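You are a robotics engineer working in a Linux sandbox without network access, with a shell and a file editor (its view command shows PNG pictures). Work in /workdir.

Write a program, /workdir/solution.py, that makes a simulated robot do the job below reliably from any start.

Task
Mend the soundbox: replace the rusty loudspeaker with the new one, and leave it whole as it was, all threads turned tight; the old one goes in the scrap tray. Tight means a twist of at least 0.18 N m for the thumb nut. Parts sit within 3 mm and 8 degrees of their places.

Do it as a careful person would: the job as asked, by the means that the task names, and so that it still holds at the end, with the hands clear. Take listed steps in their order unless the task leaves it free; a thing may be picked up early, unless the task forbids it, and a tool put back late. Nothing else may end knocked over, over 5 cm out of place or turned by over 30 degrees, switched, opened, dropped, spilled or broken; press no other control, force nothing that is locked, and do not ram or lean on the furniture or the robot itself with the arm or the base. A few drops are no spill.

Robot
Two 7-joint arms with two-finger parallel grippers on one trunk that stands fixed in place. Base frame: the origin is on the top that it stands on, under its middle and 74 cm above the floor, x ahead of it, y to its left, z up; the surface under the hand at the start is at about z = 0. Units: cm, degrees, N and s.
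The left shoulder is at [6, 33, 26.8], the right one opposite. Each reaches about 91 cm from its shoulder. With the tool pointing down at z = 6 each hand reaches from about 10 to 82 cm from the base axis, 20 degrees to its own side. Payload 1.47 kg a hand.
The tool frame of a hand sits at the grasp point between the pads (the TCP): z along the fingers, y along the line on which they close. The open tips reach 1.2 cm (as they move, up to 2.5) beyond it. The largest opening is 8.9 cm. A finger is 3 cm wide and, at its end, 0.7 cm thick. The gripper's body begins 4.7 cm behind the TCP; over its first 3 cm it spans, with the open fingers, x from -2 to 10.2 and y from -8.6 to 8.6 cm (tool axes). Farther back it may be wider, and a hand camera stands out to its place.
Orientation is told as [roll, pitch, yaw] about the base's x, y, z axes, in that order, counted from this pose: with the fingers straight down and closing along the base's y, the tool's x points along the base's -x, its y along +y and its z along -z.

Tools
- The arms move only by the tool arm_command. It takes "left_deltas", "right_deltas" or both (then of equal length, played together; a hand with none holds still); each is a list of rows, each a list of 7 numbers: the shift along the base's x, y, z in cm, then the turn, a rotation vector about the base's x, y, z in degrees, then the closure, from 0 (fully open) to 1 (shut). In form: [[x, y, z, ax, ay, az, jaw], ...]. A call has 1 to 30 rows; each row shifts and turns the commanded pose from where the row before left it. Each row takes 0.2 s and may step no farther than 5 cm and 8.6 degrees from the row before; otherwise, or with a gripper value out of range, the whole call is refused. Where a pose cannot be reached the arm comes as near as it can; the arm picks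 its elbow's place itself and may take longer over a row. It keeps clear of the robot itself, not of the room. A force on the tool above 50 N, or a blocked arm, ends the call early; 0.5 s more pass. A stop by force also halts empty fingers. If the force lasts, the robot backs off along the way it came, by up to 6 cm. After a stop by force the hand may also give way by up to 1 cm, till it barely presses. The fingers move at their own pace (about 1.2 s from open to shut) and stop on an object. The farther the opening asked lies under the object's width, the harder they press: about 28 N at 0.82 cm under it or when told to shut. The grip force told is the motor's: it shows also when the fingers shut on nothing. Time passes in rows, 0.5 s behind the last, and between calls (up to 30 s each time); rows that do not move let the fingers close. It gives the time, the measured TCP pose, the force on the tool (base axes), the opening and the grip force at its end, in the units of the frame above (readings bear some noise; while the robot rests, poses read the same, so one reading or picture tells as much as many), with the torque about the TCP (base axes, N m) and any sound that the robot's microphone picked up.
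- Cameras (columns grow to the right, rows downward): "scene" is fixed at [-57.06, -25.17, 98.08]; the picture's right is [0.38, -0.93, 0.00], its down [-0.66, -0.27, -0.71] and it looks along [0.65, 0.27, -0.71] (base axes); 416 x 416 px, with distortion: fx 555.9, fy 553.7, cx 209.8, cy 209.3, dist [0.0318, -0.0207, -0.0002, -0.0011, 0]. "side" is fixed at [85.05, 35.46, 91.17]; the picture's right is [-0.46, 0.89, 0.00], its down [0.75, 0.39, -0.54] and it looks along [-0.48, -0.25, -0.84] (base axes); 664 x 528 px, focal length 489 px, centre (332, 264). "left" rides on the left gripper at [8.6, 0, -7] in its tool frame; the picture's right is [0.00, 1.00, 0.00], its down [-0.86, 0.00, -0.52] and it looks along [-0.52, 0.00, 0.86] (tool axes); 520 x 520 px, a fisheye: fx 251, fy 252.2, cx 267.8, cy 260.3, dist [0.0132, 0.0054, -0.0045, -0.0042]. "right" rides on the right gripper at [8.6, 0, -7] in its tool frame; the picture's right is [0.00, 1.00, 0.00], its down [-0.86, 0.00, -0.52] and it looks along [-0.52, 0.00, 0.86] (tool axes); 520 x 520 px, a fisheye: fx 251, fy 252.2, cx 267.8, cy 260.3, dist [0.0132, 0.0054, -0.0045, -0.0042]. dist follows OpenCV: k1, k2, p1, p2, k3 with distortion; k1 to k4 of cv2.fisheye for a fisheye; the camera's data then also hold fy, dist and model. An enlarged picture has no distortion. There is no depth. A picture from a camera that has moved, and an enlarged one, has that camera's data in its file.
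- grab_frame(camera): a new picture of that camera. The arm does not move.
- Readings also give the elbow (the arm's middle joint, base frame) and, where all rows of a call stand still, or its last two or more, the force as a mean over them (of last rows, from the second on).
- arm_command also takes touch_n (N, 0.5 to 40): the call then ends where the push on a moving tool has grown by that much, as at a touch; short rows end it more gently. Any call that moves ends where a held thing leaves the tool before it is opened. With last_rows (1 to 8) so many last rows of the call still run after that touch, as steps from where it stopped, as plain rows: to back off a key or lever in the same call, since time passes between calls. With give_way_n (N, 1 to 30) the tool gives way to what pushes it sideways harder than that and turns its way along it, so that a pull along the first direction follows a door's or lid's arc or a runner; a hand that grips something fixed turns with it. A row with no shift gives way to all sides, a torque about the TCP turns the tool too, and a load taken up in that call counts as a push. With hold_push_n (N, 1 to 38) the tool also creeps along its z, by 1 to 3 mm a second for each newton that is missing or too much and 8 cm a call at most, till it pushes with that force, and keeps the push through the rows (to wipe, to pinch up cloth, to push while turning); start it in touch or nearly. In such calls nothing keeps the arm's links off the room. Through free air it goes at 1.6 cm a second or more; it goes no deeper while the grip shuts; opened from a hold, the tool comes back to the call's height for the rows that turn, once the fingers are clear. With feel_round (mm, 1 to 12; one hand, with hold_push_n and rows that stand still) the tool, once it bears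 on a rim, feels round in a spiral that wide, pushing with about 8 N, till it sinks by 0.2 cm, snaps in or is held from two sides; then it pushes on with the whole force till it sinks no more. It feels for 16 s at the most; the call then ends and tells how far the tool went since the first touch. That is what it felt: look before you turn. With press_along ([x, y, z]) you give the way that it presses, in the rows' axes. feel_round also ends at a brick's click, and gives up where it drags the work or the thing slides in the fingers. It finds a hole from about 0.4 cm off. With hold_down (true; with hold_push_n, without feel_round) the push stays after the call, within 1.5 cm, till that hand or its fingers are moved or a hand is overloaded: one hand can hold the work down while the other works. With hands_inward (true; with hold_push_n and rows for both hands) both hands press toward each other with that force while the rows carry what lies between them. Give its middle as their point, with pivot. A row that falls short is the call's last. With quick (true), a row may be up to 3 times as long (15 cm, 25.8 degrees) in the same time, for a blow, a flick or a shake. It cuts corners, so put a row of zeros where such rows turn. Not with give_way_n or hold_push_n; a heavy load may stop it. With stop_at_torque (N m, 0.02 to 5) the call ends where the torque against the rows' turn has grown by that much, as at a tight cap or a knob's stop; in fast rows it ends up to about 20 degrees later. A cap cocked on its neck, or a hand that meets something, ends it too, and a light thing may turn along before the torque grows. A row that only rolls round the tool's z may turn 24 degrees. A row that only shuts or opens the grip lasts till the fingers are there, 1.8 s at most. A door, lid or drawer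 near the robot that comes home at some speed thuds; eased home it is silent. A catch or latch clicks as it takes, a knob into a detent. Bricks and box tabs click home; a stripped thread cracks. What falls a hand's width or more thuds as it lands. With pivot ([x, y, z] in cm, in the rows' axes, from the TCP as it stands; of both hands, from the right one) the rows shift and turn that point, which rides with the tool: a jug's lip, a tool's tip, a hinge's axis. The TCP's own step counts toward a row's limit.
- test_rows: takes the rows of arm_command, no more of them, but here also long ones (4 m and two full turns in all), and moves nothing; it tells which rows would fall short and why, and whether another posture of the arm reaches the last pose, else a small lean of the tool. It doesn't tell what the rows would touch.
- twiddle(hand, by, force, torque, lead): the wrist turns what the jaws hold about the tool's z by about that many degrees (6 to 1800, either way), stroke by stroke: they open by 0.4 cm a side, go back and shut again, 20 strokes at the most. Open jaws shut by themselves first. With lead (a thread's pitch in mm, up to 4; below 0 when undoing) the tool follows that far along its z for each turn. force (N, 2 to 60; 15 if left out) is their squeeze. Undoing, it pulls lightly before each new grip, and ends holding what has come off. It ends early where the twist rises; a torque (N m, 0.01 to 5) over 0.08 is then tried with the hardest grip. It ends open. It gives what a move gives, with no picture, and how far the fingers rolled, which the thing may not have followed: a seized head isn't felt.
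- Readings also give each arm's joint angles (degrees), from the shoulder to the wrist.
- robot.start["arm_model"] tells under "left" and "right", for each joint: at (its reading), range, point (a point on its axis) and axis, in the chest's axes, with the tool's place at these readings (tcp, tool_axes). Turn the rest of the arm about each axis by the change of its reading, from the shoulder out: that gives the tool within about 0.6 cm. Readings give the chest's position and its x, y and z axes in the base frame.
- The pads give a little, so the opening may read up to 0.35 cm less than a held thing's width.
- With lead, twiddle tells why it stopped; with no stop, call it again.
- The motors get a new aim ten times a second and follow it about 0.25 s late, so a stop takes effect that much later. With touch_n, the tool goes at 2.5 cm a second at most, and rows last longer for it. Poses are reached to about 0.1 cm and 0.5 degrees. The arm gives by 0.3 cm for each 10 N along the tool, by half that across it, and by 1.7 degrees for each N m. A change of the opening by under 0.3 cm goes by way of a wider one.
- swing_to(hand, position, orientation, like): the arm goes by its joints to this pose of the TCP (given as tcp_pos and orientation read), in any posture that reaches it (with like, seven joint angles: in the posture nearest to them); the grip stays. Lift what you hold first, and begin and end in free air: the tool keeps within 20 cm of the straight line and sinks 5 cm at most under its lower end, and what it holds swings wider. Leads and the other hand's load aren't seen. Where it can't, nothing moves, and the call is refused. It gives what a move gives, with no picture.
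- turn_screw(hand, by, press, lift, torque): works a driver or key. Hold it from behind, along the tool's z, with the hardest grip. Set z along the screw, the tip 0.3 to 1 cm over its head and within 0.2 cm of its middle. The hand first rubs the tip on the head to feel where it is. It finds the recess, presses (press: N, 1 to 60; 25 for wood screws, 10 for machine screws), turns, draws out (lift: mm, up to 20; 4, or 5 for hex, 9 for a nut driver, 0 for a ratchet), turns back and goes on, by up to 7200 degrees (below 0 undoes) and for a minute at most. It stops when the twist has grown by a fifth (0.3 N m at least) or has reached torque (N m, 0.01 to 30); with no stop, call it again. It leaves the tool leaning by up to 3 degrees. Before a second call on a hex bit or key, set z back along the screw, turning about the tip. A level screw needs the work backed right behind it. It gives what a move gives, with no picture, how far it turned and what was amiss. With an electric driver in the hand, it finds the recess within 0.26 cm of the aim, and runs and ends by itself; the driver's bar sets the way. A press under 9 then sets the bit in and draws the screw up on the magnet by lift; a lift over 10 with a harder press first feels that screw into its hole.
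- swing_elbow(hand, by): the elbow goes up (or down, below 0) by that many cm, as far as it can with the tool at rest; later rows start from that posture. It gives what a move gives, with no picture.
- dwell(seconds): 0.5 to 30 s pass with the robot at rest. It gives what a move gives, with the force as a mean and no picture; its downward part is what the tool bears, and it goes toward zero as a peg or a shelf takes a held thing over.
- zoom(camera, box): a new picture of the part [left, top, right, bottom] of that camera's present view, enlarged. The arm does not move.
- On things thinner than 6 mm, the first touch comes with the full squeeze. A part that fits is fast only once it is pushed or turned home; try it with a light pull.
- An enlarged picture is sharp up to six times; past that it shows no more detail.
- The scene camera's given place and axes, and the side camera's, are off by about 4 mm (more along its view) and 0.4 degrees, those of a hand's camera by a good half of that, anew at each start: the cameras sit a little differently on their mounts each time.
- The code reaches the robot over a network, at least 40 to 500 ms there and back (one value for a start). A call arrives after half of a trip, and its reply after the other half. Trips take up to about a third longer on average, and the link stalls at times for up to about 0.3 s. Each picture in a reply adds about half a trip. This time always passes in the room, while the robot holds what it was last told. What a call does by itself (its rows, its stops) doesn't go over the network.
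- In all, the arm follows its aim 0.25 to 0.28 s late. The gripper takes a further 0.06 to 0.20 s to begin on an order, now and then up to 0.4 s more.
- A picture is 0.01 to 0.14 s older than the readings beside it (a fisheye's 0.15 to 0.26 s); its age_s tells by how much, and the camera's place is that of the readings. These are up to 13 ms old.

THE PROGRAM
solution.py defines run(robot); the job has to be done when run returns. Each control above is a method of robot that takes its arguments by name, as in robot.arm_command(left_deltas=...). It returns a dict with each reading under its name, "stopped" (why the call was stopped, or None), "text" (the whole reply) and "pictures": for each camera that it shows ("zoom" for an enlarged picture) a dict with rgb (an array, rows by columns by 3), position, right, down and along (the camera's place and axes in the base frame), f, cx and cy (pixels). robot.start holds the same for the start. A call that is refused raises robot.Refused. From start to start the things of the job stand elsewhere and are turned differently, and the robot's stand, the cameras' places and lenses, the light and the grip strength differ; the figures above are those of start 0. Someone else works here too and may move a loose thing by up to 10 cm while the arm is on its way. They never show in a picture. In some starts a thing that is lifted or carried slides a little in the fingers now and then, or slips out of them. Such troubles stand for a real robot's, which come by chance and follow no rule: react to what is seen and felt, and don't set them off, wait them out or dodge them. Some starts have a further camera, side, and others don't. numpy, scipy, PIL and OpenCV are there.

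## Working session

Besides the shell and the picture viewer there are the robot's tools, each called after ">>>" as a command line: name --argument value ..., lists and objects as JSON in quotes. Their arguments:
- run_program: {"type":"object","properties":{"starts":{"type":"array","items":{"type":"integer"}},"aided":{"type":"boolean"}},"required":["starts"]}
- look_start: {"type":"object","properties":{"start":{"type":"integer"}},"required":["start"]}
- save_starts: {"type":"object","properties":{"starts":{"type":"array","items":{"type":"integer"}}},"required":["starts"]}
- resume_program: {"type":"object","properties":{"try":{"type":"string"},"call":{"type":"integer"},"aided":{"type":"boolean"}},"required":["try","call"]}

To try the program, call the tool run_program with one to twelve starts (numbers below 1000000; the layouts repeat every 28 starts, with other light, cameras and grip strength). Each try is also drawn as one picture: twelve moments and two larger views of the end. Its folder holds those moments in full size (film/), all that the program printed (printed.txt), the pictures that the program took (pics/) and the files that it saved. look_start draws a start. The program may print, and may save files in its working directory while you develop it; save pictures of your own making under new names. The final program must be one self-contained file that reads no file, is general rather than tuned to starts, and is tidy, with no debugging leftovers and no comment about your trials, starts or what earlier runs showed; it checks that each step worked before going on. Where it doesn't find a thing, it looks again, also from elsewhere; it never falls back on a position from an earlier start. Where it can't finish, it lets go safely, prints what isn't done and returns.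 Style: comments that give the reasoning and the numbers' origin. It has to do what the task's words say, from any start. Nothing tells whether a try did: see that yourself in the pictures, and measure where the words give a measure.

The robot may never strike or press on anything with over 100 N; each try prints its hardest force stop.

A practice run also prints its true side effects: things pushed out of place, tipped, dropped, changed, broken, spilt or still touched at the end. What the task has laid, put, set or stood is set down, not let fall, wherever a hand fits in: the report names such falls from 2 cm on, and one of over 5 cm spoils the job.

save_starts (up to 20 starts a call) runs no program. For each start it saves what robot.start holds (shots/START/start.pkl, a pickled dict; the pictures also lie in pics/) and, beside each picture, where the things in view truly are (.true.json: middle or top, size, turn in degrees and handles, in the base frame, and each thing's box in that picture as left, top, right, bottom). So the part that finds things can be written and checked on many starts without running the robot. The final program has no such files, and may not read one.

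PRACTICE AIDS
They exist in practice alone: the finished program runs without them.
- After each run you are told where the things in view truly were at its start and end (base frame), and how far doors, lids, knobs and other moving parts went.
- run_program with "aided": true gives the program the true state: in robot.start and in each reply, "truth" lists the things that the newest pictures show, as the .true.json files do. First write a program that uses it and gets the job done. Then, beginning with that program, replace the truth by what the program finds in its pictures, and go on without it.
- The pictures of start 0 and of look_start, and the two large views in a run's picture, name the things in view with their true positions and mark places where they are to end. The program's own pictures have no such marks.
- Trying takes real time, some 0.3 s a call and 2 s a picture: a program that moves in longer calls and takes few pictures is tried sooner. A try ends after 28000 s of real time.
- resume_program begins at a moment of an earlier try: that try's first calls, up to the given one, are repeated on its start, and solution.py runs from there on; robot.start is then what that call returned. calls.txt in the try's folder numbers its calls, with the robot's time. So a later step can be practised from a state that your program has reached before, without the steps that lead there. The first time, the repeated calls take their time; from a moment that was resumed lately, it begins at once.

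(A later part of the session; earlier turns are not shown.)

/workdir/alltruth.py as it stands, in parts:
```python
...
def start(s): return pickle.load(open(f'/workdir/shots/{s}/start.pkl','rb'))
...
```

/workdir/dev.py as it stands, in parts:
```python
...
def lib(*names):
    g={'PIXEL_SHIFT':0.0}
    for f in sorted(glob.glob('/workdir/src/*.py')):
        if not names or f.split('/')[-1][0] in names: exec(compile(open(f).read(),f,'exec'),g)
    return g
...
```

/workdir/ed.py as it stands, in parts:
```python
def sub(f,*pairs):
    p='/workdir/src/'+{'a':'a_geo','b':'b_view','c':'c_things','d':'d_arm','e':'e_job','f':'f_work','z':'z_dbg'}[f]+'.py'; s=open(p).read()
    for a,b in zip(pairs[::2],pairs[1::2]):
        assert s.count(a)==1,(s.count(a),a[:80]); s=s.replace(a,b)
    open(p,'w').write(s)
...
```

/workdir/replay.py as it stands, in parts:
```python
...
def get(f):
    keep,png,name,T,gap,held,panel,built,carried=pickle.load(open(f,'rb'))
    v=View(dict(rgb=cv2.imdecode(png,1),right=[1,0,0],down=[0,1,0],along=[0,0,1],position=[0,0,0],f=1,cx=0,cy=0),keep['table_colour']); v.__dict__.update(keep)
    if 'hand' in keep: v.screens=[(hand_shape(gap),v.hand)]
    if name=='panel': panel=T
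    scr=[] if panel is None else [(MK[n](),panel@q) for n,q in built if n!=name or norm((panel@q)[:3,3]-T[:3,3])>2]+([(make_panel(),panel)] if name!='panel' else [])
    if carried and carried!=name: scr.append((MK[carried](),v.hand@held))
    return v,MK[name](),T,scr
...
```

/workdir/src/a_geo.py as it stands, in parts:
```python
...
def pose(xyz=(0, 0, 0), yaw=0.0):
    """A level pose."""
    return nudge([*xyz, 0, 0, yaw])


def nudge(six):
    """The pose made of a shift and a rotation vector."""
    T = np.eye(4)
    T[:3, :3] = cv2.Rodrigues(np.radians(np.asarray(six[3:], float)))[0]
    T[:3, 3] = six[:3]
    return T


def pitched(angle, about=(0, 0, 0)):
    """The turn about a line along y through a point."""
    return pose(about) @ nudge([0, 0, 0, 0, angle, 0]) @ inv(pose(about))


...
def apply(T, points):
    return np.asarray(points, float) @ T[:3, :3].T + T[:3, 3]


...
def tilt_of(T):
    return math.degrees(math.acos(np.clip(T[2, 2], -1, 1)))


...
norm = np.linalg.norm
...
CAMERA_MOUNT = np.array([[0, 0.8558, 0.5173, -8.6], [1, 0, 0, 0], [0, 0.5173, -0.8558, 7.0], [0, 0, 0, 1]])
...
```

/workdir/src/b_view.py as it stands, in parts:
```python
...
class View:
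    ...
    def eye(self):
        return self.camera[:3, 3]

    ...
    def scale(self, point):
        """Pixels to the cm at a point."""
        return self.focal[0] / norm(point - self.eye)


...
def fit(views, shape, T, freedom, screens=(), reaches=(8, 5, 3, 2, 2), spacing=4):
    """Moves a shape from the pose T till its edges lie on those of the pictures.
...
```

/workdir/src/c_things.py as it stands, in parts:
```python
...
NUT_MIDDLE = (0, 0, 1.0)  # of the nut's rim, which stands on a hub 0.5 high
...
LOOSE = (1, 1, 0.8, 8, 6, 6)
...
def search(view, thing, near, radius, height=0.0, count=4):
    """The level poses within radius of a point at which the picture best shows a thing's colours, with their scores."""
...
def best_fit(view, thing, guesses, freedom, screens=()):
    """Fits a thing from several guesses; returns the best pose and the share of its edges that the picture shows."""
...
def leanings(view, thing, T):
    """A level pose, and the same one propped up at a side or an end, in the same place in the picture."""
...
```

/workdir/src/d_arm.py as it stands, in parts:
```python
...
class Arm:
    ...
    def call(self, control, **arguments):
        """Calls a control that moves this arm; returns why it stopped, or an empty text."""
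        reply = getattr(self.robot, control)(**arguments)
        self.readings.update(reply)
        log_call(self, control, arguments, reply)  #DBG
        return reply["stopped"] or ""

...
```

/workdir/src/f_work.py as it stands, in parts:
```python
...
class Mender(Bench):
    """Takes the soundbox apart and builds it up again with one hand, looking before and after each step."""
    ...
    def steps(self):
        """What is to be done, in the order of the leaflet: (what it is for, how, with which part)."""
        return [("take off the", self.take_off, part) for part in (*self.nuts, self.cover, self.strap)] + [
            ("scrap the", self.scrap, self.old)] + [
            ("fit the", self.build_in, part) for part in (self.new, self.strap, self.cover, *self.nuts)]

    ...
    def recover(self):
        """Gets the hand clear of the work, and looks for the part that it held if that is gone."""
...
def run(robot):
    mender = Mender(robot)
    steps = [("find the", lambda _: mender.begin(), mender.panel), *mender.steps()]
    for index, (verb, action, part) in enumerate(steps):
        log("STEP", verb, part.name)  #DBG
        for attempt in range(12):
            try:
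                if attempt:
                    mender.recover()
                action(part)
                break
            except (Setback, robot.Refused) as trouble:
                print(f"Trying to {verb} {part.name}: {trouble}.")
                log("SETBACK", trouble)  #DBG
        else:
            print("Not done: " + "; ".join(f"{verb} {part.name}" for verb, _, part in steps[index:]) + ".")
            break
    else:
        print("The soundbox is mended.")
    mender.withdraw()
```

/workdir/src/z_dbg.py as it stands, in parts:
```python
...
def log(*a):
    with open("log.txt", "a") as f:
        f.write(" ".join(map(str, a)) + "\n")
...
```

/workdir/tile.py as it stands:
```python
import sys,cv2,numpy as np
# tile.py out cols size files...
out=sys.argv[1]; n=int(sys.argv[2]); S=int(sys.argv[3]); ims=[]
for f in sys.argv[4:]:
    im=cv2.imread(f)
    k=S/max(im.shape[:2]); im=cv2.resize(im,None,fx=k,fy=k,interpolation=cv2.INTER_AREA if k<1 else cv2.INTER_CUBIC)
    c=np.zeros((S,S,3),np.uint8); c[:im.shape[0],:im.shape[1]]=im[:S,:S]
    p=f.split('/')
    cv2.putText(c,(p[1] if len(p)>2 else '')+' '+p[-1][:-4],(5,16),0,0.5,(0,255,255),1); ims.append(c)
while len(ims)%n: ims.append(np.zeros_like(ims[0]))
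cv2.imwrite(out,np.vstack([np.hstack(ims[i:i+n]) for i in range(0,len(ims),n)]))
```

```bash
cd /workdir && cat run_top.py | head -70; cat run_begin.py; cat run_drop2.py
```

```text
# ---- practice only: topples the long parts on purpose and lets the recovery deal with them
import random, pickle
def truth(b, part):
    th = [t for c in (b.arm.name, "scene") for t in b.robot.grab_frame(camera=c)["truth"] if t["name"] == part.name][:1]
    return [(t["centre"], t["yaw"], t["tilt"]) for t in th]
def dump(self):
    ix = {id(t): i for i, t in enumerate(self.things)}; n = lambda t: None if t is None else ix[id(t)]
    pickle.dump(dict(start=getattr(self, "first", None) or dict(self.robot.start), arm=self.arm.name, mount=self.arm.mount, focal=self.arm.focal_share, poses=[t.pose for t in self.things],
                     built={n(t): p for t, p in self.built.items()}, carried=n(self.carried), held=self.held, lost=n(self.lost), label=self.label,
                     bare=self.table.bare, bounds=self.table.bounds, closure=self.arm.closure), open(f"state{self.readings['time']:.0f}.pk", "wb"))
def load(robot, file):
    s = pickle.load(open(file, "rb")); now = dict(robot.start)
    class R:
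        def __getattr__(self, k): return s["start"] if k == "start" else getattr(robot, k)
    b = Mender(R()); b.readings.update({k: v for k, v in now.items() if k not in ("pictures",)})
    b.arm = b.arms[s["arm"]]; b.arm.mount, b.arm.focal_share, b.calibrated, b.arm.closure = s["mount"], s["focal"], True, s["closure"]
    t = lambda i: None if i is None else b.things[i]
    for th, p in zip(b.things, s["poses"]): th.pose = p
    b.built = {t(i): p for i, p in s["built"].items()}; b.carried, b.held, b.lost, b.label = t(s["carried"]), s["held"], t(s["lost"]), s["label"]
    b.table.bare, b.table.bounds = s["bare"], s["bounds"]
    b.arm.call("dwell", seconds=0.5)
    return b
EXPECT = [None]
_look = Mender.look_down_for
def look(self, part):
    before = part.pose
    try: _look(self, part)
    except Setback as t: log("SETBACK", t)
    tr = truth(self, part)
    log("TRUTH", COUNT[0], part.name, tr, "seen", r2(apply(part.pose, (0, 0, part.size[2] / 2))), round(yaw_of(part.pose)), "bank", round(bank_of(part.pose)))
    if tr and CHEAT:
        (c, yaw, tilt), want = tr[0], EXPECT[0]
        opts = [pose(c, yaw + k) @ banked(s * tilt) @ pose((0, 0, -part.size[2] / 2)) for k in (0, 180) for s in (1, -1)]
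        part.pose = min(opts, key=lambda T: norm(T[:3, 2] - want[:3, 2]) + 0.01 * norm(T[:3, 0] - want[:3, 0])); log("   CHEAT", COUNT[0], r2(six_of(part.pose)))
Mender.look_down_for = look
_push, _lay = Mender.pull_over, Mender.lay_out
def push(self, part):
    _go, T = self.go, part.pose
    def go(options):
        r = _go(options); d = r[-1][:3, 3] - r[1][:3, 3]; d[2] = 0; ax = np.cross([0, 0, 1], d / norm(d))
        EXPECT[0] = nudge([0, 0, 0, *(ax * 70)]) @ T; self.go = _go; return r
    self.go = go
    try: _push(self, part)
    finally: self.go = _go
def lay(self, part):
    _spread = self.arm.spread; held = self.held
    def spread(gap): EXPECT[0] = self.arm.pose @ held; self.arm.spread = _spread; _spread(gap)
    self.arm.spread = spread
    try: _lay(self, part)
    finally: self.arm.spread = _spread
Mender.pull_over, Mender.lay_out = push, lay
_bank = bank_of
def away(b, part):
    global bank_of
    real = _bank(part.pose); calls = [-math.copysign(100, real if abs(real) > 45 else random.choice((1, -1)))]
    bank_of = lambda T: calls.pop() if calls else _bank(T)
    try: b.pull_over(part)
    finally: bank_of = _bank
def attempt(b, action, tries=5):
    for k in range(tries):
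        try:
            if k: b.recover()
            action(); return True
        except (Setback, b.robot.Refused) as t: log("SETBACK", t)
    return False
def run(robot):
    if STATE: b = load(robot, STATE)
    else:
        b = Mender(robot); attempt(b, b.begin)
def run(robot):
    b = Bench(robot)
    try:
        b.begin()
    except Setback as e:
        print("SETBACK", e)
    import pickle; pickle.dump((b.table.bare, b.table.bounds, {t.name: t.pose for t in b.things}, b.arm.name, b.other_arm.pose), open("map.pkl", "wb"))
    print(b.arm.name, [(r2(t.pose[:2, 3]), round(yaw_of(t.pose))) for t in (b.panel, b.new, b.tray) if t.pose is not None])

# ---- practice only: opens the fingers in mid-carry, and saves the program's state at each setback for resume_program
import random, pickle
_play, _init, _recover, B, DROPS = Arm.play, Mender.__init__, Mender.recover, [], {}
def init(self, robot):
    _init(self, robot); B.append(self); random.seed(int(abs(robot.start["left_tcp_pos"][0]) * 1000) + SEED)
Mender.__init__ = init
def dump(self):
    ix = {id(t): i for i, t in enumerate(self.things)}; n = lambda t: None if t is None else ix[id(t)]
    pickle.dump(dict(start=dict(self.robot.start), arm=self.arm.name, mount=self.arm.mount, focal=self.arm.focal_share, poses=[t.pose for t in self.things],
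                     built={n(t): p for t, p in self.built.items()}, carried=n(self.carried), held=self.held, lost=n(self.lost), label=self.label,
                     bare=self.table.bare, bounds=self.table.bounds, closure=self.arm.closure), open(f"state{self.readings['time']:.0f}.pk", "wb"))
def recover(self):
    dump(self); _recover(self)
Mender.recover = recover
def play(self, rows, **options):
    b, rows = B[0] if B else None, np.asarray(rows, float)
    if b and b.carried is not None and self is b.arm and b.carried not in b.nuts and not getattr(b, "rolling", None):
        part = b.carried; ks = [k for k in range(min(len(rows), 26)) if norm(rows[k, :2]) > 0.8]
        if ks and DROPS.get(part.name, 0) < MOST and random.random() < CHANCE:
            DROPS[part.name] = DROPS.get(part.name, 0) + 1
            k = random.choice(ks)
            r = np.c_[rows, np.full(len(rows), self.closure)][:k + 4]; r[k:, 6] = 0.3
            if len(r) < k + 4: r = np.r_[r, [[0, 0, 0, 0, 0, 0, 0.3]] * (k + 4 - len(r))]
            self.call("arm_command", **{self.name + "_deltas": r.tolist()}, **options)
            self.robot.dwell(seconds=1)
            th = [t for c in b.table_colours for t in self.robot.grab_frame(camera=c)["truth"] if t["name"] == part.name][:1]
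            log("DROP", part.name, f"v {norm(rows[k, :2]) * 5:.0f} panel", r2(six_of(inv(b.panel.pose) @ self.pose)[:2]), [(t["centre"], t["yaw"], t["tilt"]) for t in th])
            _play(self, [[0, 0, 2.5, 0, 0, 0]] * 1); self.closure = 1; _play(self, np.zeros((1, 6)))
            if th and th[0]["tilt"] > 45 and QUIT:
                dump(b); raise SystemExit("side")
            raise Setback("injected")
    return _play(self, rows, **options)
Arm.play = play
_run = run
def run(robot):
    _steps = Mender.steps
    Mender.steps = lambda self: _steps(self)[:8]
    try: _run(robot)
    except SystemExit: print("side")
SEED, CHANCE, MOST, QUIT = 0, 0.6, 3, True
```

>>> save_starts --starts '[168]'

```text
shots/168: start.pkl, pics/000_scene.true.json, pics/000_right.true.json, pics/000_left.true.json, pics/000_side.true.json
```

```bash
cd /workdir && grep -E "calibration|fit [1-4] " runs/050_start168/log.txt; cat build.py
```

```text
   fit 1  panel [38.24 13.01 -0.43] yaw 76.9 tilt 0.1 edges 0.99 col 0.86
   fit 2  new loudspeaker [59.80 38.34 0.64] yaw 43.7 tilt 20.9 edges 0.93 col 0.87
   fit 3  scrap tray [82.00 46.00 0.00] yaw 179.5 tilt 0.0 edges 0.03 col 0.66
   fit 4  scrap tray [77.98 45.08 0.00] yaw 14.7 tilt 0.0 edges 0.03 col 0.55
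calibration [-0.05 0.11 -0.21 0.24 -0.18 -0.04] -0.0049 [0.21 0.05 -0.04 -0.01 -0.01 -0.03] 0.43
import sys,glob,re
final='final' in sys.argv; out=''
for f in sorted(glob.glob('/workdir/src/*.py')):
    s=open(f).read()
    if s.startswith('#DBGFILE') and final: continue
    out+=s.rstrip('\n')+'\n\n\n'
if final: out=''.join(l for l in out.splitlines(True) if '#DBG' not in l)
for a in sys.argv[1:]:
    if a.endswith('.py'): out+=open(a).read()
out=re.sub(r'\n{4,}','\n\n\n',out).rstrip('\n')+'\n'
open('/workdir/solution.py','w').write(out); compile(out,'solution.py','exec'); print(len(out.splitlines()),'lines')
```

```bash
cd /workdir && cat >> src/z_dbg.py <<'EOF'
def dump(self, index):
    import pickle
    ix = {id(t): i for i, t in enumerate(self.things)}; n = lambda t: None if t is None else ix[id(t)]
    pickle.dump(dict(start=dict(self.robot.start), arm=self.arm.name, mount=self.arm.mount, focal=self.arm.focal_share, poses=[t.pose for t in self.things],
                     built={n(t): p for t, p in self.built.items()}, carried=n(self.carried), held=self.held, lost=n(self.lost), label=self.label, index=index,
                     bare=self.table.bare, bounds=self.table.bounds, closure=self.arm.closure, rolling=self.rolling), open(f"state{self.readings['time']:.0f}.pk", "wb"))
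EOF
cat > /tmp/e3.py <<'EOF'
import sys,re; sys.path.insert(0,'/workdir')
from ed import *
sub('f','''                log("SETBACK", trouble)  #DBG
''','''                log("SETBACK", trouble); dump(mender, index) if attempt < 2 else 0  #DBG
''')
EOF
python3 /tmp/e3.py
cat > run_res.py <<'EOF'

# ---- practice only: goes on from a dumped state (resume_program)
import pickle
def load(robot, file):
    s = pickle.load(open(file, "rb")); now = dict(robot.start)
    class R:
        def __getattr__(self, k): return s["start"] if k == "start" else getattr(robot, k)
    b = Mender(R()); b.readings.update({k: v for k, v in now.items() if k not in ("pictures",)})
    b.arm = b.arms[s["arm"]]; b.arm.mount, b.arm.focal_share, b.calibrated, b.arm.closure = s["mount"], s["focal"], True, s["closure"]
    t = lambda i: None if i is None else b.things[i]
    for th, p in zip(b.things, s["poses"]): th.pose = p
    b.built = {t(i): p for i, p in s["built"].items()}; b.carried, b.held, b.lost, b.label, b.rolling = t(s["carried"]), s["held"], t(s["lost"]), s["label"], s["rolling"]
    if s["bare"] is not None: b.table.bare, b.table.bounds = s["bare"], s["bounds"]
    b.arm.call("dwell", seconds=0.5)
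    return b, s["index"]
def run(robot):
    m, first = load(robot, STATE)
    for index, (verb, action, part) in list(enumerate(m.steps(), 1))[first - 1:first - 1 + COUNT_STEPS]:
        log("STEP", verb, part.name)
        for attempt in range(TRIES):
            try:
                if attempt or index == first: m.recover()
                action(part); break
            except (Setback, robot.Refused) as trouble:
                print(verb, part.name, trouble); log("SETBACK", trouble); dump(m, index)
        else: break
EOF
cat > /tmp/mk.py <<'EOF'
import sys; sys.path.insert(0,'/workdir')
from dev import *
import pickle
globals().update(lib('a','b','c'))
P=pose((38.09,12.82,0),77.9)
built={4:pose((0,0,2.8)),3:pose((0,0,5.9)),2:pose((0,0,2.8))}
poses=[P,pose((13.4,-10.3,0),-161),P@built[2],P@built[3],P@built[4],pose((59.8,38.3,.6),43.7),pose((19.98,12.07,0),116),pose((35.16,23.1,0),0)]
pickle.dump(dict(start=pickle.load(open('shots/168/start.pkl','rb')),arm='left',mount=CAMERA_MOUNT@nudge([-0.05,0.11,-0.21,0.24,-0.18,-0.04]),focal=1-.0049,poses=poses,built=built,carried=None,held=np.eye(4),lost=7,label=None,index=2,bare=None,bounds=None,closure=0.0,rolling=None),open('keep/s168.pk','wb'))
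EOF
python3 /tmp/mk.py; echo 'STATE, COUNT_STEPS, TRIES = "/workdir/keep/s168.pk", 1, 3' > /tmp/cfg.py; python3 build.py run_res.py /tmp/cfg.py
```

```text
1705 lines
```

>>> resume_program --try "050_start168" --call 249

```text
start 168: the program ran to its end; ended at 1014 s after 98 calls; force stops 0; side effects: none; picture: runs/052_start168/film.png
truly, at the start (base frame, cm): speaker panel middle [38.3, 12.7, 4.5], turned -103.0 degrees; new loudspeaker middle [60.2, 37.6, 2.3], turned -136.0 degrees; rear cover middle [38.3, 12.7, 5.7], turned -103.0 degrees; thumb nut middle [39.6, 18.4, 8.0], turned -103.0 degrees; thumb nut middle [36.9, 6.9, 8.0], turned -103.0 degrees; pod scrap top [13.4, -10.3, 0.4], turned -161.0 degrees; leaflet middle [60.2, -2.1, 13.3], turned -132.0 degrees; spares board middle [53.3, 40.2, 0.8], turned -147.0 degrees
truly, at the end (base frame, cm): speaker panel middle [38.0, 12.8, 4.5], turned -103.0 degrees; new loudspeaker middle [60.2, 37.6, 2.3], turned -136.0 degrees; rear cover middle [38.0, 12.8, 5.8], turned -102.0 degrees; thumb nut middle [34.2, 36.0, 0.8], turned 162.0 degrees; thumb nut middle [21.8, 10.8, 0.8], turned -44.0 degrees; pod scrap top [13.4, -10.3, 0.4], turned -161.0 degrees; scrap tray middle [13.4, -10.3, 1.5], turned -161.0 degrees; leaflet middle [60.2, -2.1, 13.3], turned -132.0 degrees
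take off the thumb nut there is no safe place to look from
```

```bash
cd /workdir && ls runs | tail -4 && cut -c1-150 runs/052_start168/log.txt | head -90
```

```text
050_start173
050_start180
050_start188
052_start168
806 l dwe 0  [30.73 25.00 39.14] [0.0, -0.4, 51.8] F [0.4, -0.1, -0.7] gap 8.86 e 1 j -2 -108  
STEP take off the thumb nut
807 l arm 2  [30.74 25.01 39.14] [0.0, 0.3, 51.8] F [-0.3, -0.4, -0.1] gap 8.86 e 2 j -3 -108  
808 l arm 1  [30.74 25.01 39.14] [0.0, 0.3, 51.8] F [0.1, 0.7, 0.0] gap 8.86 e 2 j -3 -108  
   fit 1  thumb nut [51.67 -7.32 -0.18] yaw -8.5 tilt 0.7 edges 0.26 col 0.76
   fit 2  thumb nut [54.13 -5.05 1.07] yaw 136.4 tilt 88.2 edges 0.16 col 0.40
   fit 3  thumb nut [20.59 14.35 0.30] yaw 2.4 tilt 9.1 edges 0.50 col 0.92
   fit 4  thumb nut [20.36 15.14 0.88] yaw -63.4 tilt 62.3 edges 0.52 col 0.87
   fit 5  thumb nut [62.29 38.39 0.96] yaw 41.0 tilt 62.3 edges 0.47 col 0.87
   fit 6  thumb nut [60.80 40.08 0.40] yaw -164.7 tilt 59.8 edges 0.24 col 0.58
   fit 7  thumb nut [19.37 11.38 0.19] yaw -0.3 tilt 9.7 edges 0.76 col 0.87
   fit 8  thumb nut [64.62 1.27 1.27] yaw -0.4 tilt 89.8 edges 0.42 col 0.37
   fit 9  thumb nut [62.26 1.93 0.83] yaw -18.6 tilt 63.3 edges 0.52 col 0.43
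   cannot left walls [0.00 0.00 0.00 0.00 0.00] [34.22 29.32 26.32 27.38 -1.37]
   cannot left walls [0.00 0.00 0.00 0.00 0.00] [34.22 40.08 37.93 33.68 -3.21]
   cannot left walls [0.00 0.00 0.00 0.00 0.00] [34.22 27.40 33.67 27.38 -1.35]
   cannot left walls [0.00 0.00 0.00 0.00 0.00] [34.22 39.01 42.80 33.68 -3.18]
   cannot left walls [0.00 0.00 0.00 0.00 0.00] [31.48 33.12 24.56 27.38 -1.37]
   cannot left walls [0.00 0.00 0.00 0.00 0.00] [34.22 41.29 36.16 33.68 -3.21]
   cannot left walls [0.00 0.00 0.00 0.00 0.00] [27.72 37.65 28.54 27.38 -1.37]
   cannot left walls [0.00 0.00 0.00 0.00 0.00] [28.35 37.40 31.57 27.38 -1.37]
   cannot left walls [0.00 0.00 0.00 0.00 0.00] [34.22 42.28 37.03 33.68 -3.17]
827 l arm 14  [20.71 -12.74 38.98] [0.1, -0.3, 53.1] F [0.4, -0.1, -0.1] gap 8.86 e 1 j 39 -53  
   fit 10  thumb nut [5.32 28.13 1.06] yaw -91.4 tilt 59.6 edges 0.14 col 0.31
   fit 11  thumb nut [2.34 27.64 1.22] yaw 90.3 tilt 61.2 edges 0.20 col 0.44
835 l arm 6  [6.17 -15.09 39.06] [-0.1, -0.2, 35.0] F [-0.2, 0.2, 0.0] gap 8.86 e 1 j 48 -54  
   fit 12  thumb nut [50.03 -8.74 0.68] yaw 120.4 tilt 58.9 edges 0.23 col 0.45
   fit 13  thumb nut [5.80 27.49 0.24] yaw 0.1 tilt 10.1 edges 0.09 col 0.53
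   fit 14  thumb nut [1.52 28.89 0.18] yaw 7.0 tilt 1.7 edges 0.14 col 0.58
847 l arm 24  [53.89 33.27 39.01] [0.2, 0.6, 69.7] F [0.3, -0.3, 0.4] gap 8.86 e 0 j -12 -111  
853 l arm 22  [5.89 -3.37 39.05] [-0.2, -0.6, 35.4] F [-0.1, -0.3, -0.4] gap 8.86 e -11 j 39 -72  
   fit 15  thumb nut [20.04 13.13 0.49] yaw 47.3 tilt 35.3 edges 0.25 col 0.68
   cannot left walls [0.00 0.00 0.00 0.00 0.00] [42.34 34.06 37.46 33.98 -3.10]
   cannot left walls [0.00 0.00 0.00 0.00 0.00] [28.89 37.00 37.46 27.44 -4.81]
   cannot left walls [0.00 0.00 0.00 0.00 0.00] [33.66 32.22 37.46 27.44 -4.93]
   cannot left walls [0.00 0.00 0.00 0.00 0.00] [37.82 28.06 36.91 27.44 -4.92]
   cannot left walls [0.00 0.00 0.00 0.00 0.00] [37.82 28.07 28.97 27.44 -4.91]
   cannot left walls [0.00 0.00 0.00 0.00 0.00] [33.66 31.98 24.42 27.44 -4.92]
   cannot left walls [0.00 0.00 0.00 0.00 0.00] [40.00 32.68 32.79 32.06 -1.95]
   cannot left walls [0.00 0.00 0.00 0.00 0.00] [36.27 36.18 29.03 32.06 -1.96]
   cannot left walls [0.00 0.00 0.00 0.00 0.00] [22.52 27.93 32.72 19.73 -6.90]
   cannot left walls [0.00 0.00 0.00 0.00 0.00] [27.60 22.86 32.99 19.73 -7.00]
   cannot left walls [0.00 0.00 0.00 0.00 0.00] [30.65 19.80 26.64 19.73 -6.99]
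   cannot left walls [0.00 0.00 0.00 0.00 0.00] [29.08 21.38 19.09 19.73 -7.00]
   cannot left walls [0.00 0.00 0.00 0.00 0.00] [24.22 26.23 16.77 19.73 -7.00]
   cannot left walls [0.00 0.00 0.00 0.00 0.00] [24.17 29.58 34.36 21.37 -4.85]
   cannot left walls [0.00 0.00 0.00 0.00 0.00] [29.24 24.50 33.44 21.37 -4.85]
   cannot left walls [0.00 0.00 0.00 0.00 0.00] [32.30 21.45 26.97 21.37 -4.85]
   cannot left walls [0.00 0.00 0.00 0.00 0.00] [30.73 23.02 20.74 21.37 -4.88]
   cannot left walls [0.00 0.00 0.00 0.00 0.00] [25.87 27.88 18.42 21.37 -4.88]
   cannot left walls [0.00 0.00 0.00 0.00 0.00] [26.14 20.19 30.23 18.44 -2.95]
   cannot left walls [0.00 0.00 0.00 0.00 0.00] [21.36 25.00 16.35 18.44 -2.93]
   cannot left walls [0.00 0.00 0.00 0.00 0.00] [18.48 29.40 20.39 18.44 -2.96]
   cannot left walls [0.00 0.00 0.00 0.00 0.00] [16.00 18.19 25.52 11.59 -9.12]
   cannot left walls [0.00 0.00 0.00 0.00 0.00] [20.88 13.31 23.33 11.59 -9.14]
   cannot left walls [0.00 0.00 0.00 0.00 0.00] [22.53 11.65 15.82 11.59 -9.16]
   cannot left walls [0.00 0.00 0.00 0.00 0.00] [19.55 14.64 9.40 11.59 -9.15]
SETBACK there is no safe place to look from
858 l arm 2  [6.02 -3.35 39.14] [0.2, 0.1, 35.1] F [-0.2, -0.4, -0.9] gap 8.86 e -11 j 38 -73  
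860 l arm 1  [6.01 -3.35 39.14] [0.2, 0.1, 35.1] F [0.0, -0.1, -0.6] gap 8.86 e -11 j 38 -73  
   fit 16  thumb nut [20.72 13.87 0.48] yaw -120.3 tilt 35.3 edges 0.23 col 0.87
   fit 17  thumb nut [20.59 14.35 0.29] yaw 2.7 tilt 9.3 edges 0.50 col 0.92
   fit 18  thumb nut [20.37 15.14 0.87] yaw -64.1 tilt 62.3 edges 0.58 col 0.87
   fit 19  thumb nut [17.39 30.69 0.24] yaw 0.0 tilt 10.2 edges 0.06 col 0.68
   fit 20  thumb nut [18.09 32.00 0.83] yaw 67.9 tilt 59.8 edges 0.24 col 0.60
   fit 21  thumb nut [19.37 11.37 0.19] yaw -0.3 tilt 9.9 edges 0.73 col 0.87
   fit 22  thumb nut [-1.98 31.63 0.31] yaw -131.7 tilt 35.0 edges 0.24 col 0.58
   fit 23  thumb nut [-0.66 31.82 0.56] yaw -29.8 tilt 34.1 edges 0.35 col 0.53
   cannot left walls [0.00 0.00 0.00 0.00 0.00] [37.82 28.07 28.97 27.44 -4.78]
   cannot left walls [0.00 0.00 0.00 0.00 0.00] [24.17 29.58 34.36 21.37 -4.68]
   cannot left walls [0.00 0.00 0.00 0.00 0.00] [36.27 36.19 29.03 32.06 -1.81]
   cannot left walls [0.00 0.00 0.00 0.00 0.00] [33.66 32.22 37.57 27.44 -4.80]
   cannot left walls [0.00 0.00 0.00 0.00 0.00] [22.52 27.93 32.72 19.73 -6.77]
   cannot left walls [0.00 0.00 0.00 0.00 0.00] [16.00 18.19 25.52 11.59 -8.95]
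   cannot left walls [0.00 0.00 0.00 0.00 0.00] [33.66 31.99 24.42 27.44 -4.79]
   cannot left walls [0.00 0.00 0.00 0.00 0.00] [27.60 22.86 32.99 19.73 -6.85]
   cannot left walls [0.00 0.00 0.00 0.00 0.00] [14.52 16.71 24.04 10.11 -7.51]
   cannot left walls [0.00 0.00 0.00 0.00 0.00] [29.08 21.38 19.09 19.73 -6.85]
   cannot left walls [0.00 0.00 0.00 0.00 0.00] [25.87 27.88 18.42 21.37 -4.70]
   cannot left walls [0.00 0.00 0.00 0.00 0.00] [33.50 38.93 37.57 32.06 -1.78]
   cannot left walls [0.00 0.00 0.00 0.00 0.00] [39.99 32.68 32.79 32.06 -1.80]
   cannot left walls [0.00 0.00 0.00 0.00 0.00] [41.77 36.63 31.72 33.98 -3.00]
   cannot left walls [0.00 0.00 0.00 0.00 0.00] [30.65 19.80 26.64 19.73 -6.84]
   cannot left walls [0.00 0.00 0.00 0.00 0.00] [22.53 11.65 15.82 11.59 -9.00]
   cannot left walls [0.00 0.00 0.00 0.00 0.00] [28.89 37.00 37.57 27.44 -4.67]
   cannot left walls [0.00 0.00 0.00 0.00 0.00] [24.22 26.23 16.77 19.73 -6.84]
   cannot left walls [0.00 0.00 0.00 0.00 0.00] [30.73 23.02 20.74 21.37 -4.71]
881 l arm 30  [37.99 20.19 39.09] [-0.3, 0.0, -102.9] F [0.5, 0.2, -0.2] gap 8.86 e -15 j 41 73  
882 l arm 3  [40.22 21.95 39.11] [-0.3, 0.1, -87.8] F [0.2, -0.9, 0.6] gap 8.86 e -14 j 44 85  
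887 l arm 11  [27.06 48.46 39.06] [0.1, 0.1, -34.1] F [0.1, 0.6, -0.1] gap 8.86 e -10 j 17 94  
```

```bash
cd /workdir && grep -v cannot runs/052_start168/log.txt | cut -c1-130 | sed -n 42,200p | grep -E "fit|TIP|SET|held" | head -40; python3 tile.py v/a.jpg 4 400 runs/052_start168/fit0{03,04,07,15,16,18}.jpg $(grep -E "fit .*thumb nut \[2[01]\.[0-9]+ 1[345]" runs/052_start168/log.txt | awk '$2>23{printf "runs/052_start168/fit%03d.jpg\n",$2}' | head -2)
```

```text
   fit 25  thumb nut [19.93 11.94 -0.11] yaw 119.9 tilt 2.0 edges 0.81 col 0.91
   fit 26  thumb nut [19.90 11.93 -0.05] yaw 119.8 tilt 0.9 edges 0.78 col 0.91
   fit 27 held thumb nut [19.89 12.02 11.52] yaw 137.9 tilt 0.8 edges 0.92 col 0.00
   held [-0.65 -0.01 -2.77 -0.37 1.14 -68.21]
   fit 28 held thumb nut [33.85 36.22 11.46] yaw 118.1 tilt 0.3 edges 0.93 col 0.00
   held [-0.64 -0.01 -2.79 -0.57 0.98 -68.00]
   fit 29  thumb nut [34.06 36.01 -0.13] yaw 147.4 tilt 1.3 edges 0.90 col 0.97
   fit 30  thumb nut [21.10 14.11 -0.30] yaw -136.3 tilt 93.0 edges 0.23 col 0.72
   TIP [20.26 14.33 1.14] 0 3
   fit 31  thumb nut [21.79 10.80 -0.23] yaw 1.8 tilt 2.1 edges 0.91 col 0.97
```

View /workdir/v/a.jpg

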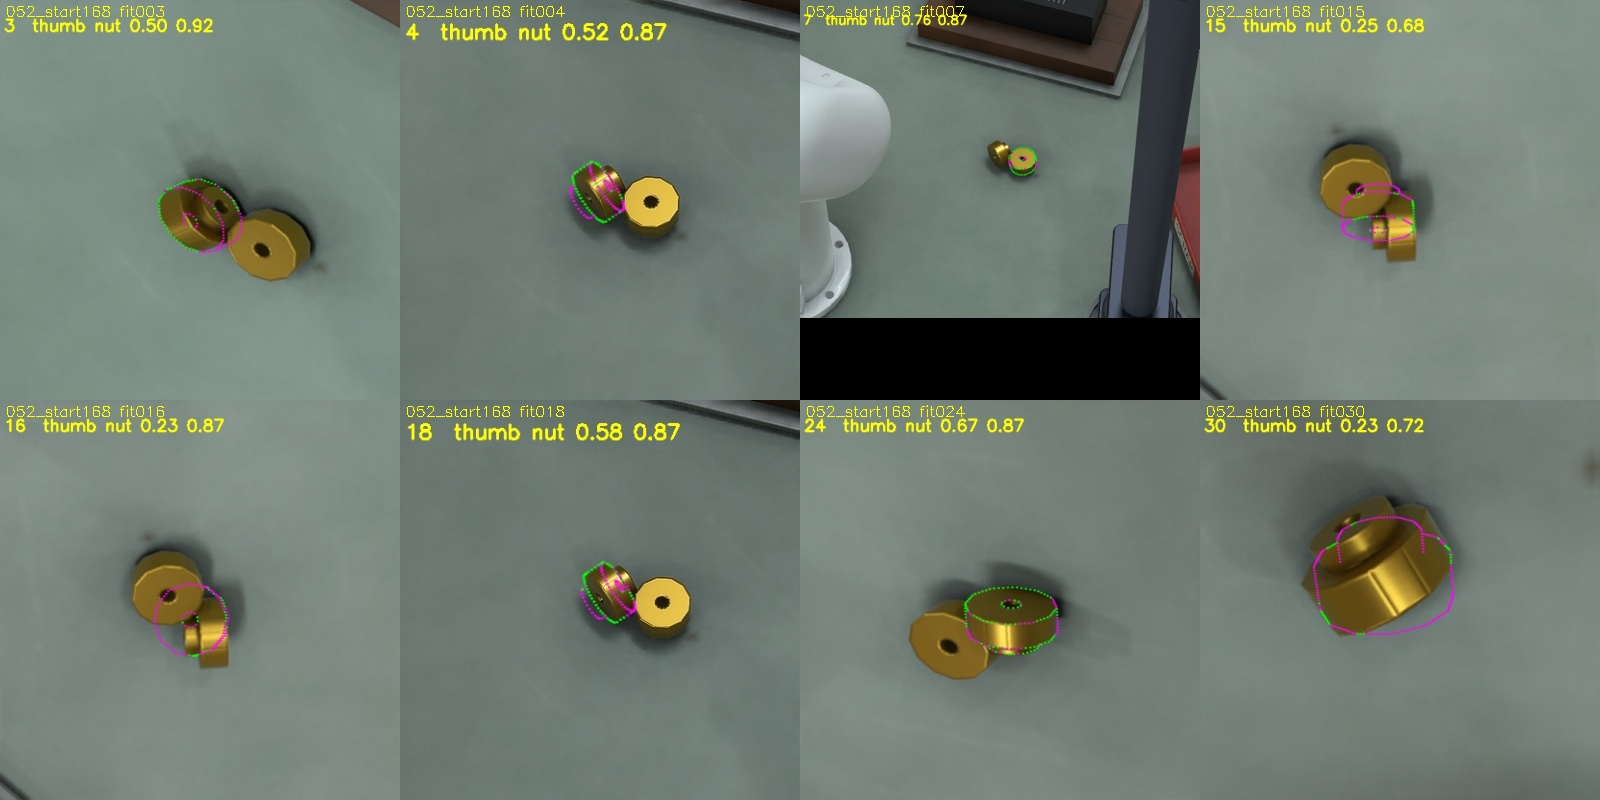

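```bash
cd /workdir && cat > t_rim.py <<'EOF'
from replay import *
import re,time,pickle
from multiprocessing import Pool
# zooms of fallen nuts: fits with good colours taken after a setback
jobs=[]
for d in sorted(glob.glob('runs/0[2345]*_start*')):
    try: L=open(d+'/log.txt').read()
    except: continue
    F=[(int(m[1]),np.array(m[2].split(),float),float(m[3]),float(m[4]),float(m[5])) for m in re.finditer(r'fit (\d+)  thumb nut \[(.*?)\].*tilt (\S+) edges (\S+) col (\S+)',L)]
    rims=[(n,p) for n,p,t,e,c in F if t>70 and e>.62]
    for n,p,t,e,c in F:
        if any(0<=k-n<25 and norm(p[:2]-q[:2])<2.2 and p[2]<2.5 for k,q in rims): jobs.append((f'{d}/fit{n:03d}.pkl',e,t))
print(len(jobs),'before ok',sum(e>=.62 for _,e,_ in jobs))
pickle.dump(jobs,open('/tmp/rimjobs.pk','wb'))
for j in jobs: print(j[0][5:-4],j[1],j[2],end=' | ')
EOF
python3 t_rim.py
```

```text
155 before ok 140
028_start0/fit014 0.83 0.5 | 028_start0/fit015 0.85 1.6 | 028_start0/fit016 0.91 0.6 | 028_start0/fit023 0.85 0.3 | 028_start0/fit024 0.85 1.9 | 028_start0/fit025 0.85 0.4 | 028_start0/fit027 0.86 93.0 | 028_start0/fit033 0.87 0.4 | 028_start0/fit034 0.84 92.2 | 028_start0/fit035 0.82 3.8 | 028_start0/fit036 0.84 1.8 | 028_start0/fit037 0.82 0.5 | 028_start0/fit039 0.84 17.7 | 028_start0/fit040 0.88 2.0 | 028_start0/fit041 0.92 0.1 | 028_start0/fit044 0.87 0.4 | 028_start0/fit045 0.86 1.8 | 028_start0/fit046 0.89 0.3 | 028_start0/fit048 0.76 93.1 | 028_start20/fit018 0.93 0.3 | 028_start20/fit019 0.82 1.0 | 028_start20/fit020 0.99 0.3 | 028_start20/fit022 0.88 3.7 | 028_start20/fit023 0.88 3.8 | 028_start20/fit024 0.91 0.4 | 028_start20/fit027 0.9 1.0 | 028_start20/fit028 0.86 91.8 | 028_start20/fit033 0.77 93.0 | 028_start20/fit034 0.8 92.8 | 028_start5/fit016 0.85 0.3 | 028_start5/fit017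 0.95 1.3 | 028_start5/fit018 0.94 0.6 | 028_start5/fit027 0.9 0.2 | 028_start5/fit037 0.93 0.3 | 028_start5/fit038 0.88 91.8 | 028_start5/fit059 0.93 0.7 | 028_start5/fit066 0.93 0.8 | 028_start5/fit067 0.88 0.3 | 028_start5/fit068 0.91 1.0 | 028_start5/fit070 0.32 1.6 | 028_start5/fit074 0.61 90.8 | 028_start5/fit076 0.73 91.2 | 028_start5/fit082 0.94 0.6 | 028_start5/fit083 0.89 92.5 | 029_start10/fit028 0.89 93.0 | 029_start10/fit029 0.88 2.7 | 029_start10/fit030 0.92 2.7 | 029_start10/fit031 0.86 1.6 | 029_start10/fit048 0.84 91.7 | 029_start12/fit020 0.96 0.6 | 029_start12/fit021 0.95 0.4 | 029_start12/fit022 0.92 0.2 | 029_start12/fit029 0.61 88.4 | 029_start12/fit031 0.74 91.0 | 029_start12/fit032 0.92 3.4 | 029_start12/fit033 0.9 3.3 | 029_start12/fit034 0.9 1.3 | 029_start12/fit038 0.84 92.3 | 029_start14/fit018 0.67 89.9 | 029_start14/fit022 0.7 92.0 | 029_start14/fit036 0.36 87.6 | 029_start14/fit042 0.32 92.8 | 029_start14/fit046 0.8 92.5 | 029_start20/fit022 0.77 92.6 | 029_start23/fit021 0.79 92.7 | 029_start23/fit022 0.94 2.4 | 029_start23/fit023 0.9 1.0 | 029_start23/fit024 0.87 0.8 | 029_start23/fit026 0.97 2.4 | 029_start23/fit027 0.86 1.6 | 029_start23/fit028 0.86 2.1 | 029_start23/fit032 0.88 92.6 | 029_start23/fit033 0.89 2.1 | 029_start23/fit034 0.94 1.5 | 029_start23/fit035 0.87 0.3 | 029_start23/fit037 0.68 87.1 | 029_start23/fit038 0.82 89.2 | 029_start23/fit039 0.94 2.8 | 029_start23/fit040 0.93 2.9 | 029_start23/fit041 0.87 1.7 | 029_start23/fit045 0.86 92.4 | 029_start5/fit028 0.93 0.2 | 029_start5/fit040 0.86 1.9 | 029_start5/fit041 0.9 1.7 | 029_start5/fit042 0.92 0.5 | 029_start5/fit052 0.83 92.0 | 030_start12/fit030 0.89 92.8 | 030_start12/fit031 0.83 92.9 | 030_start14/fit019 0.88 92.2 | 030_start14/fit020 0.84 92.6 | 030_start14/fit021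 0.87 1.9 | 030_start14/fit022 0.87 0.6 | 030_start14/fit023 0.95 0.6 | 030_start14/fit025 0.8 92.1 | 030_start14/fit026 0.78 89.0 | 030_start14/fit027 0.94 3.2 | 030_start14/fit028 0.94 2.8 | 030_start14/fit029 0.93 1.0 | 030_start14/fit033 0.87 92.2 | 030_start14/fit034 0.82 92.7 | 030_start14/fit035 0.87 2.0 | 030_start14/fit036 0.93 2.0 | 030_start14/fit037 0.94 0.8 | 030_start14/fit045 0.9 91.9 | 030_start14/fit046 0.8 92.7 | 030_start20/fit017 0.57 86.0 | 030_start20/fit021 0.77 23.3 | 030_start20/fit022 0.27 27.0 | 030_start20/fit023 0.89 92.1 | 030_start20/fit024 0.71 92.3 | 030_start20/fit025 0.71 89.6 | 030_start20/fit026 0.86 4.2 | 030_start20/fit027 0.89 4.2 | 030_start20/fit028 0.01 4.2 | 030_start20/fit035 0.86 92.4 | 030_start20/fit036 0.83 92.3 | 030_start20/fit041 0.88 47.1 | 030_start20/fit042 0.82 46.9 | 030_start20/fit043 0.84 46.3 | 030_start20/fit050 0.61 95.6 | 030_start20/fit059 0.87 92.0 | 030_start20/fit060 0.77 89.0 | 039_start10/fit028 0.68 91.9 | 039_start10/fit029 0.72 89.2 | 039_start10/fit030 0.9 2.9 | 039_start10/fit031 0.93 2.9 | 039_start10/fit032 0.86 1.2 | 039_start10/fit036 0.86 92.0 | 039_start10/fit037 0.83 92.2 | 046_start143/fit058 0.83 91.8 | 046_start143/fit059 0.83 92.4 | 047_start150/fit030 0.92 1.9 | 047_start150/fit031 0.93 1.8 | 047_start150/fit032 0.94 0.3 | 047_start150/fit038 0.93 1.7 | 047_start150/fit039 0.93 1.7 | 047_start150/fit040 0.95 0.3 | 047_start150/fit047 0.87 92.4 | 047_start150/fit048 0.85 92.8 | 050_start172/fit019 0.87 43.5 | 050_start172/fit020 0.9 43.8 | 050_start172/fit021 0.78 43.9 | 050_start172/fit022 0.94 36.0 | 050_start172/fit023 0.82 35.4 | 050_start172/fit024 0.89 92.2 | 050_start172/fit025 0.83 92.0 | 050_start188/fit022 0.88 91.6 | 050_start188/fit023 0.9 91.3 | 052_start168/fit003 0.5 9.1 |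 052_start168/fit004 0.52 62.3 | 052_start168/fit015 0.25 35.3 | 052_start168/fit016 0.23 35.3 | 052_start168/fit017 0.5 9.3 | 052_start168/fit018 0.58 62.3 | 052_start168/fit024 0.67 90.8 | 
```

```bash
cd /workdir && cat > t_rim2.py <<'EOF'
from replay import *
import time,pickle
from multiprocessing import Pool
J=pickle.load(open('/tmp/rimjobs.pk','rb'))
jobs=[j[0] for j in J if j[1]<.7]+['runs/052_start168/fit030.pkl']+[j[0] for j in J if j[2]>70][::6]
false=[f'runs/052_start168/fit{n:03d}.pkl' for n in (1,2,5,6,8,9,12,22,23)]+[f'runs/050_start168/fit{n:03d}.pkl' for n in (25,26,28,29,30,33)]
def rough(v,t,G,scr,keep):
    reach=float(np.clip(0.6*v.scale(G[0][:3,3]),5,16))
    r=[fit([v],t,T,LOOSE,scr,(reach,reach*.7,reach*.4,3),7) for T in G]
    return [T for T,_ in sorted(r,key=lambda x:-x[1])[:keep]]
def around(T):
    m=apply(T,NUT_MIDDLE)
    return [pose(m+s,a)@pose(-m)@T@pose(yaw=sp) for s,a in [((0,0,0),0),((0,0,0),15),((0,0,0),-15),((.5,0,0),0),((-.5,0,0),0),((0,.5,0),0),((0,-.5,0),0)] for sp in (0,15)]
def work(f):
    v,t,T,scr=get(f); mid=apply(T,NUT_MIDDLE); ray=v.eye-mid; p=mid+ray/ray[2]*(1.2-mid[2])
    c=search(v,t,[*p[:2],0],1.0,0,1); T0=c[0][1] if c else pose([*p[:2],0])
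    G=leanings(v,t,T0)+[T0@pose((x,0,0),y) for x in (0,.5,-.5) for y in (0,7,-7)]
    o=[]; t0=time.time()
    A,e=best_fit(v,t,G,LOOSE,scr); A2,e2=(best_fit(v,t,[A@pose(yaw=y) for y in (0,8,15,22)],LOOSE,scr) if tilt_of(A)>20 else (A,e)); o.append((e2,tilt_of(A2),time.time()-t0)); t0=time.time()
    B,e=best_fit(v,t,around(A),LOOSE,scr); o.append((e,tilt_of(B),time.time()-t0)); t0=time.time()
    rim=[T0@pose((x,y,0.3),yaw)@pitched(90,NUT_MIDDLE) for yaw in range(0,360,20) for x,y in ((0,0),(.6,0),(-.6,0),(0,.6),(0,-.6))]
    C,e=best_fit(v,t,G+rim,LOOSE,scr); C,e=best_fit(v,t,around(C),LOOSE,scr); o.append((e,tilt_of(C),time.time()-t0)); t0=time.time()
    D,e=max((best_fit(v,t,around(X),LOOSE,scr) for X in rough(v,t,G,scr,4)),key=lambda r:r[1]); o.append((e,tilt_of(D),time.time()-t0))
    return f[5:-4],o
with Pool(2) as p:
    R=p.map(work,jobs+false)
for n,o in R: print(n,' '.join(f'{e:.2f}/{t:.0f}' for e,t,_ in o))
print(np.mean([[x[2] for x in o] for _,o in R],0))
EOF
timeout 570 python3 t_rim2.py
```

```text
028_start5/fit070 0.67/95 0.67/95 0.69/88 0.67/95
028_start5/fit074 0.54/59 0.55/59 0.74/93 0.75/91
029_start12/fit029 0.64/87 0.64/87 0.66/96 0.68/96
029_start14/fit018 0.80/89 0.77/90 0.73/89 0.75/90
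029_start14/fit036 0.91/93 0.88/93 0.87/93 0.89/93
029_start14/fit042 0.86/91 0.86/91 0.87/92 0.86/91
029_start23/fit037 0.82/94 0.89/93 0.89/93 0.88/93
030_start20/fit017 0.69/86 0.69/86 0.66/97 0.68/86
030_start20/fit022 0.84/92 0.84/92 0.84/92 0.86/92
030_start20/fit028 0.01/0 0.02/0 0.02/0 0.06/60
030_start20/fit050 0.68/95 0.68/95 0.69/89 0.69/96
039_start10/fit028 0.77/92 0.74/93 0.74/93 0.76/90
052_start168/fit003 0.50/9 0.63/10 0.69/91 0.64/10
052_start168/fit004 0.32/88 0.32/88 0.54/85 0.33/89
052_start168/fit015 0.89/1 0.89/1 0.89/1 0.89/1
052_start168/fit016 0.48/28 0.55/28 0.51/91 0.57/28
052_start168/fit017 0.51/9 0.54/9 0.71/90 0.63/11
052_start168/fit018 0.34/62 0.34/62 0.49/92 0.34/88
052_start168/fit024 0.23/20 0.53/4 0.64/89 0.46/5
052_start168/fit030 0.84/92 0.83/91 0.84/91 0.82/91
028_start0/fit027 0.88/92 0.82/92 0.87/92 0.87/92
028_start5/fit038 0.91/91 0.91/91 0.91/91 0.91/91
029_start12/fit029 0.64/87 0.64/87 0.66/96 0.68/96
029_start14/fit042 0.86/91 0.86/91 0.87/92 0.86/91
029_start23/fit038 0.86/89 0.86/89 0.86/89 0.85/89
030_start14/fit020 0.87/92 0.86/92 0.86/92 0.86/91
030_start14/fit046 0.83/91 0.84/92 0.84/92 0.84/92
030_start20/fit036 0.90/91 0.86/91 0.86/91 0.90/91
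039_start10/fit036 0.90/92 0.89/91 0.89/91 0.88/91
050_start172/fit024 0.89/92 0.89/92 0.89/92 0.89/92
052_start168/fit001 0.29/38 0.29/38 0.42/89 0.27/60
052_start168/fit002 0.08/1 0.22/1 0.35/91 0.27/91
052_start168/fit005 0.41/35 0.42/35 0.42/35 0.47/62
052_start168/fit006 0.25/91 0.25/91 0.33/90 0.36/35
052_start168/fit008 0.39/90 0.38/90 0.38/90 0.38/90
052_start168/fit009 0.42/90 0.38/90 0.38/90 0.38/90
052_start168/fit012 0.25/60 0.25/60 0.25/60 0.27/61
052_start168/fit022 0.26/35 0.23/35 0.23/35 0.25/61
052_start168/fit023 0.26/23 0.25/22 0.33/90 0.30/60
050_start168/fit025 0.25/34 0.25/34 0.25/34 0.32/89
050_start168/fit026 0.22/60 0.22/60 0.39/89 0.35/90
050_start168/fit028 0.38/90 0.38/90 0.38/87 0.42/58
050_start168/fit029 0.00/0 0.23/0 0.35/90 0.34/35
050_start168/fit030 0.51/11 0.59/11 0.59/11 0.59/11
050_start168/fit033 0.20/17 0.22/18 0.22/18 0.24/91
[0.99602865 0.18872273 2.24822579 1.71324325]
```

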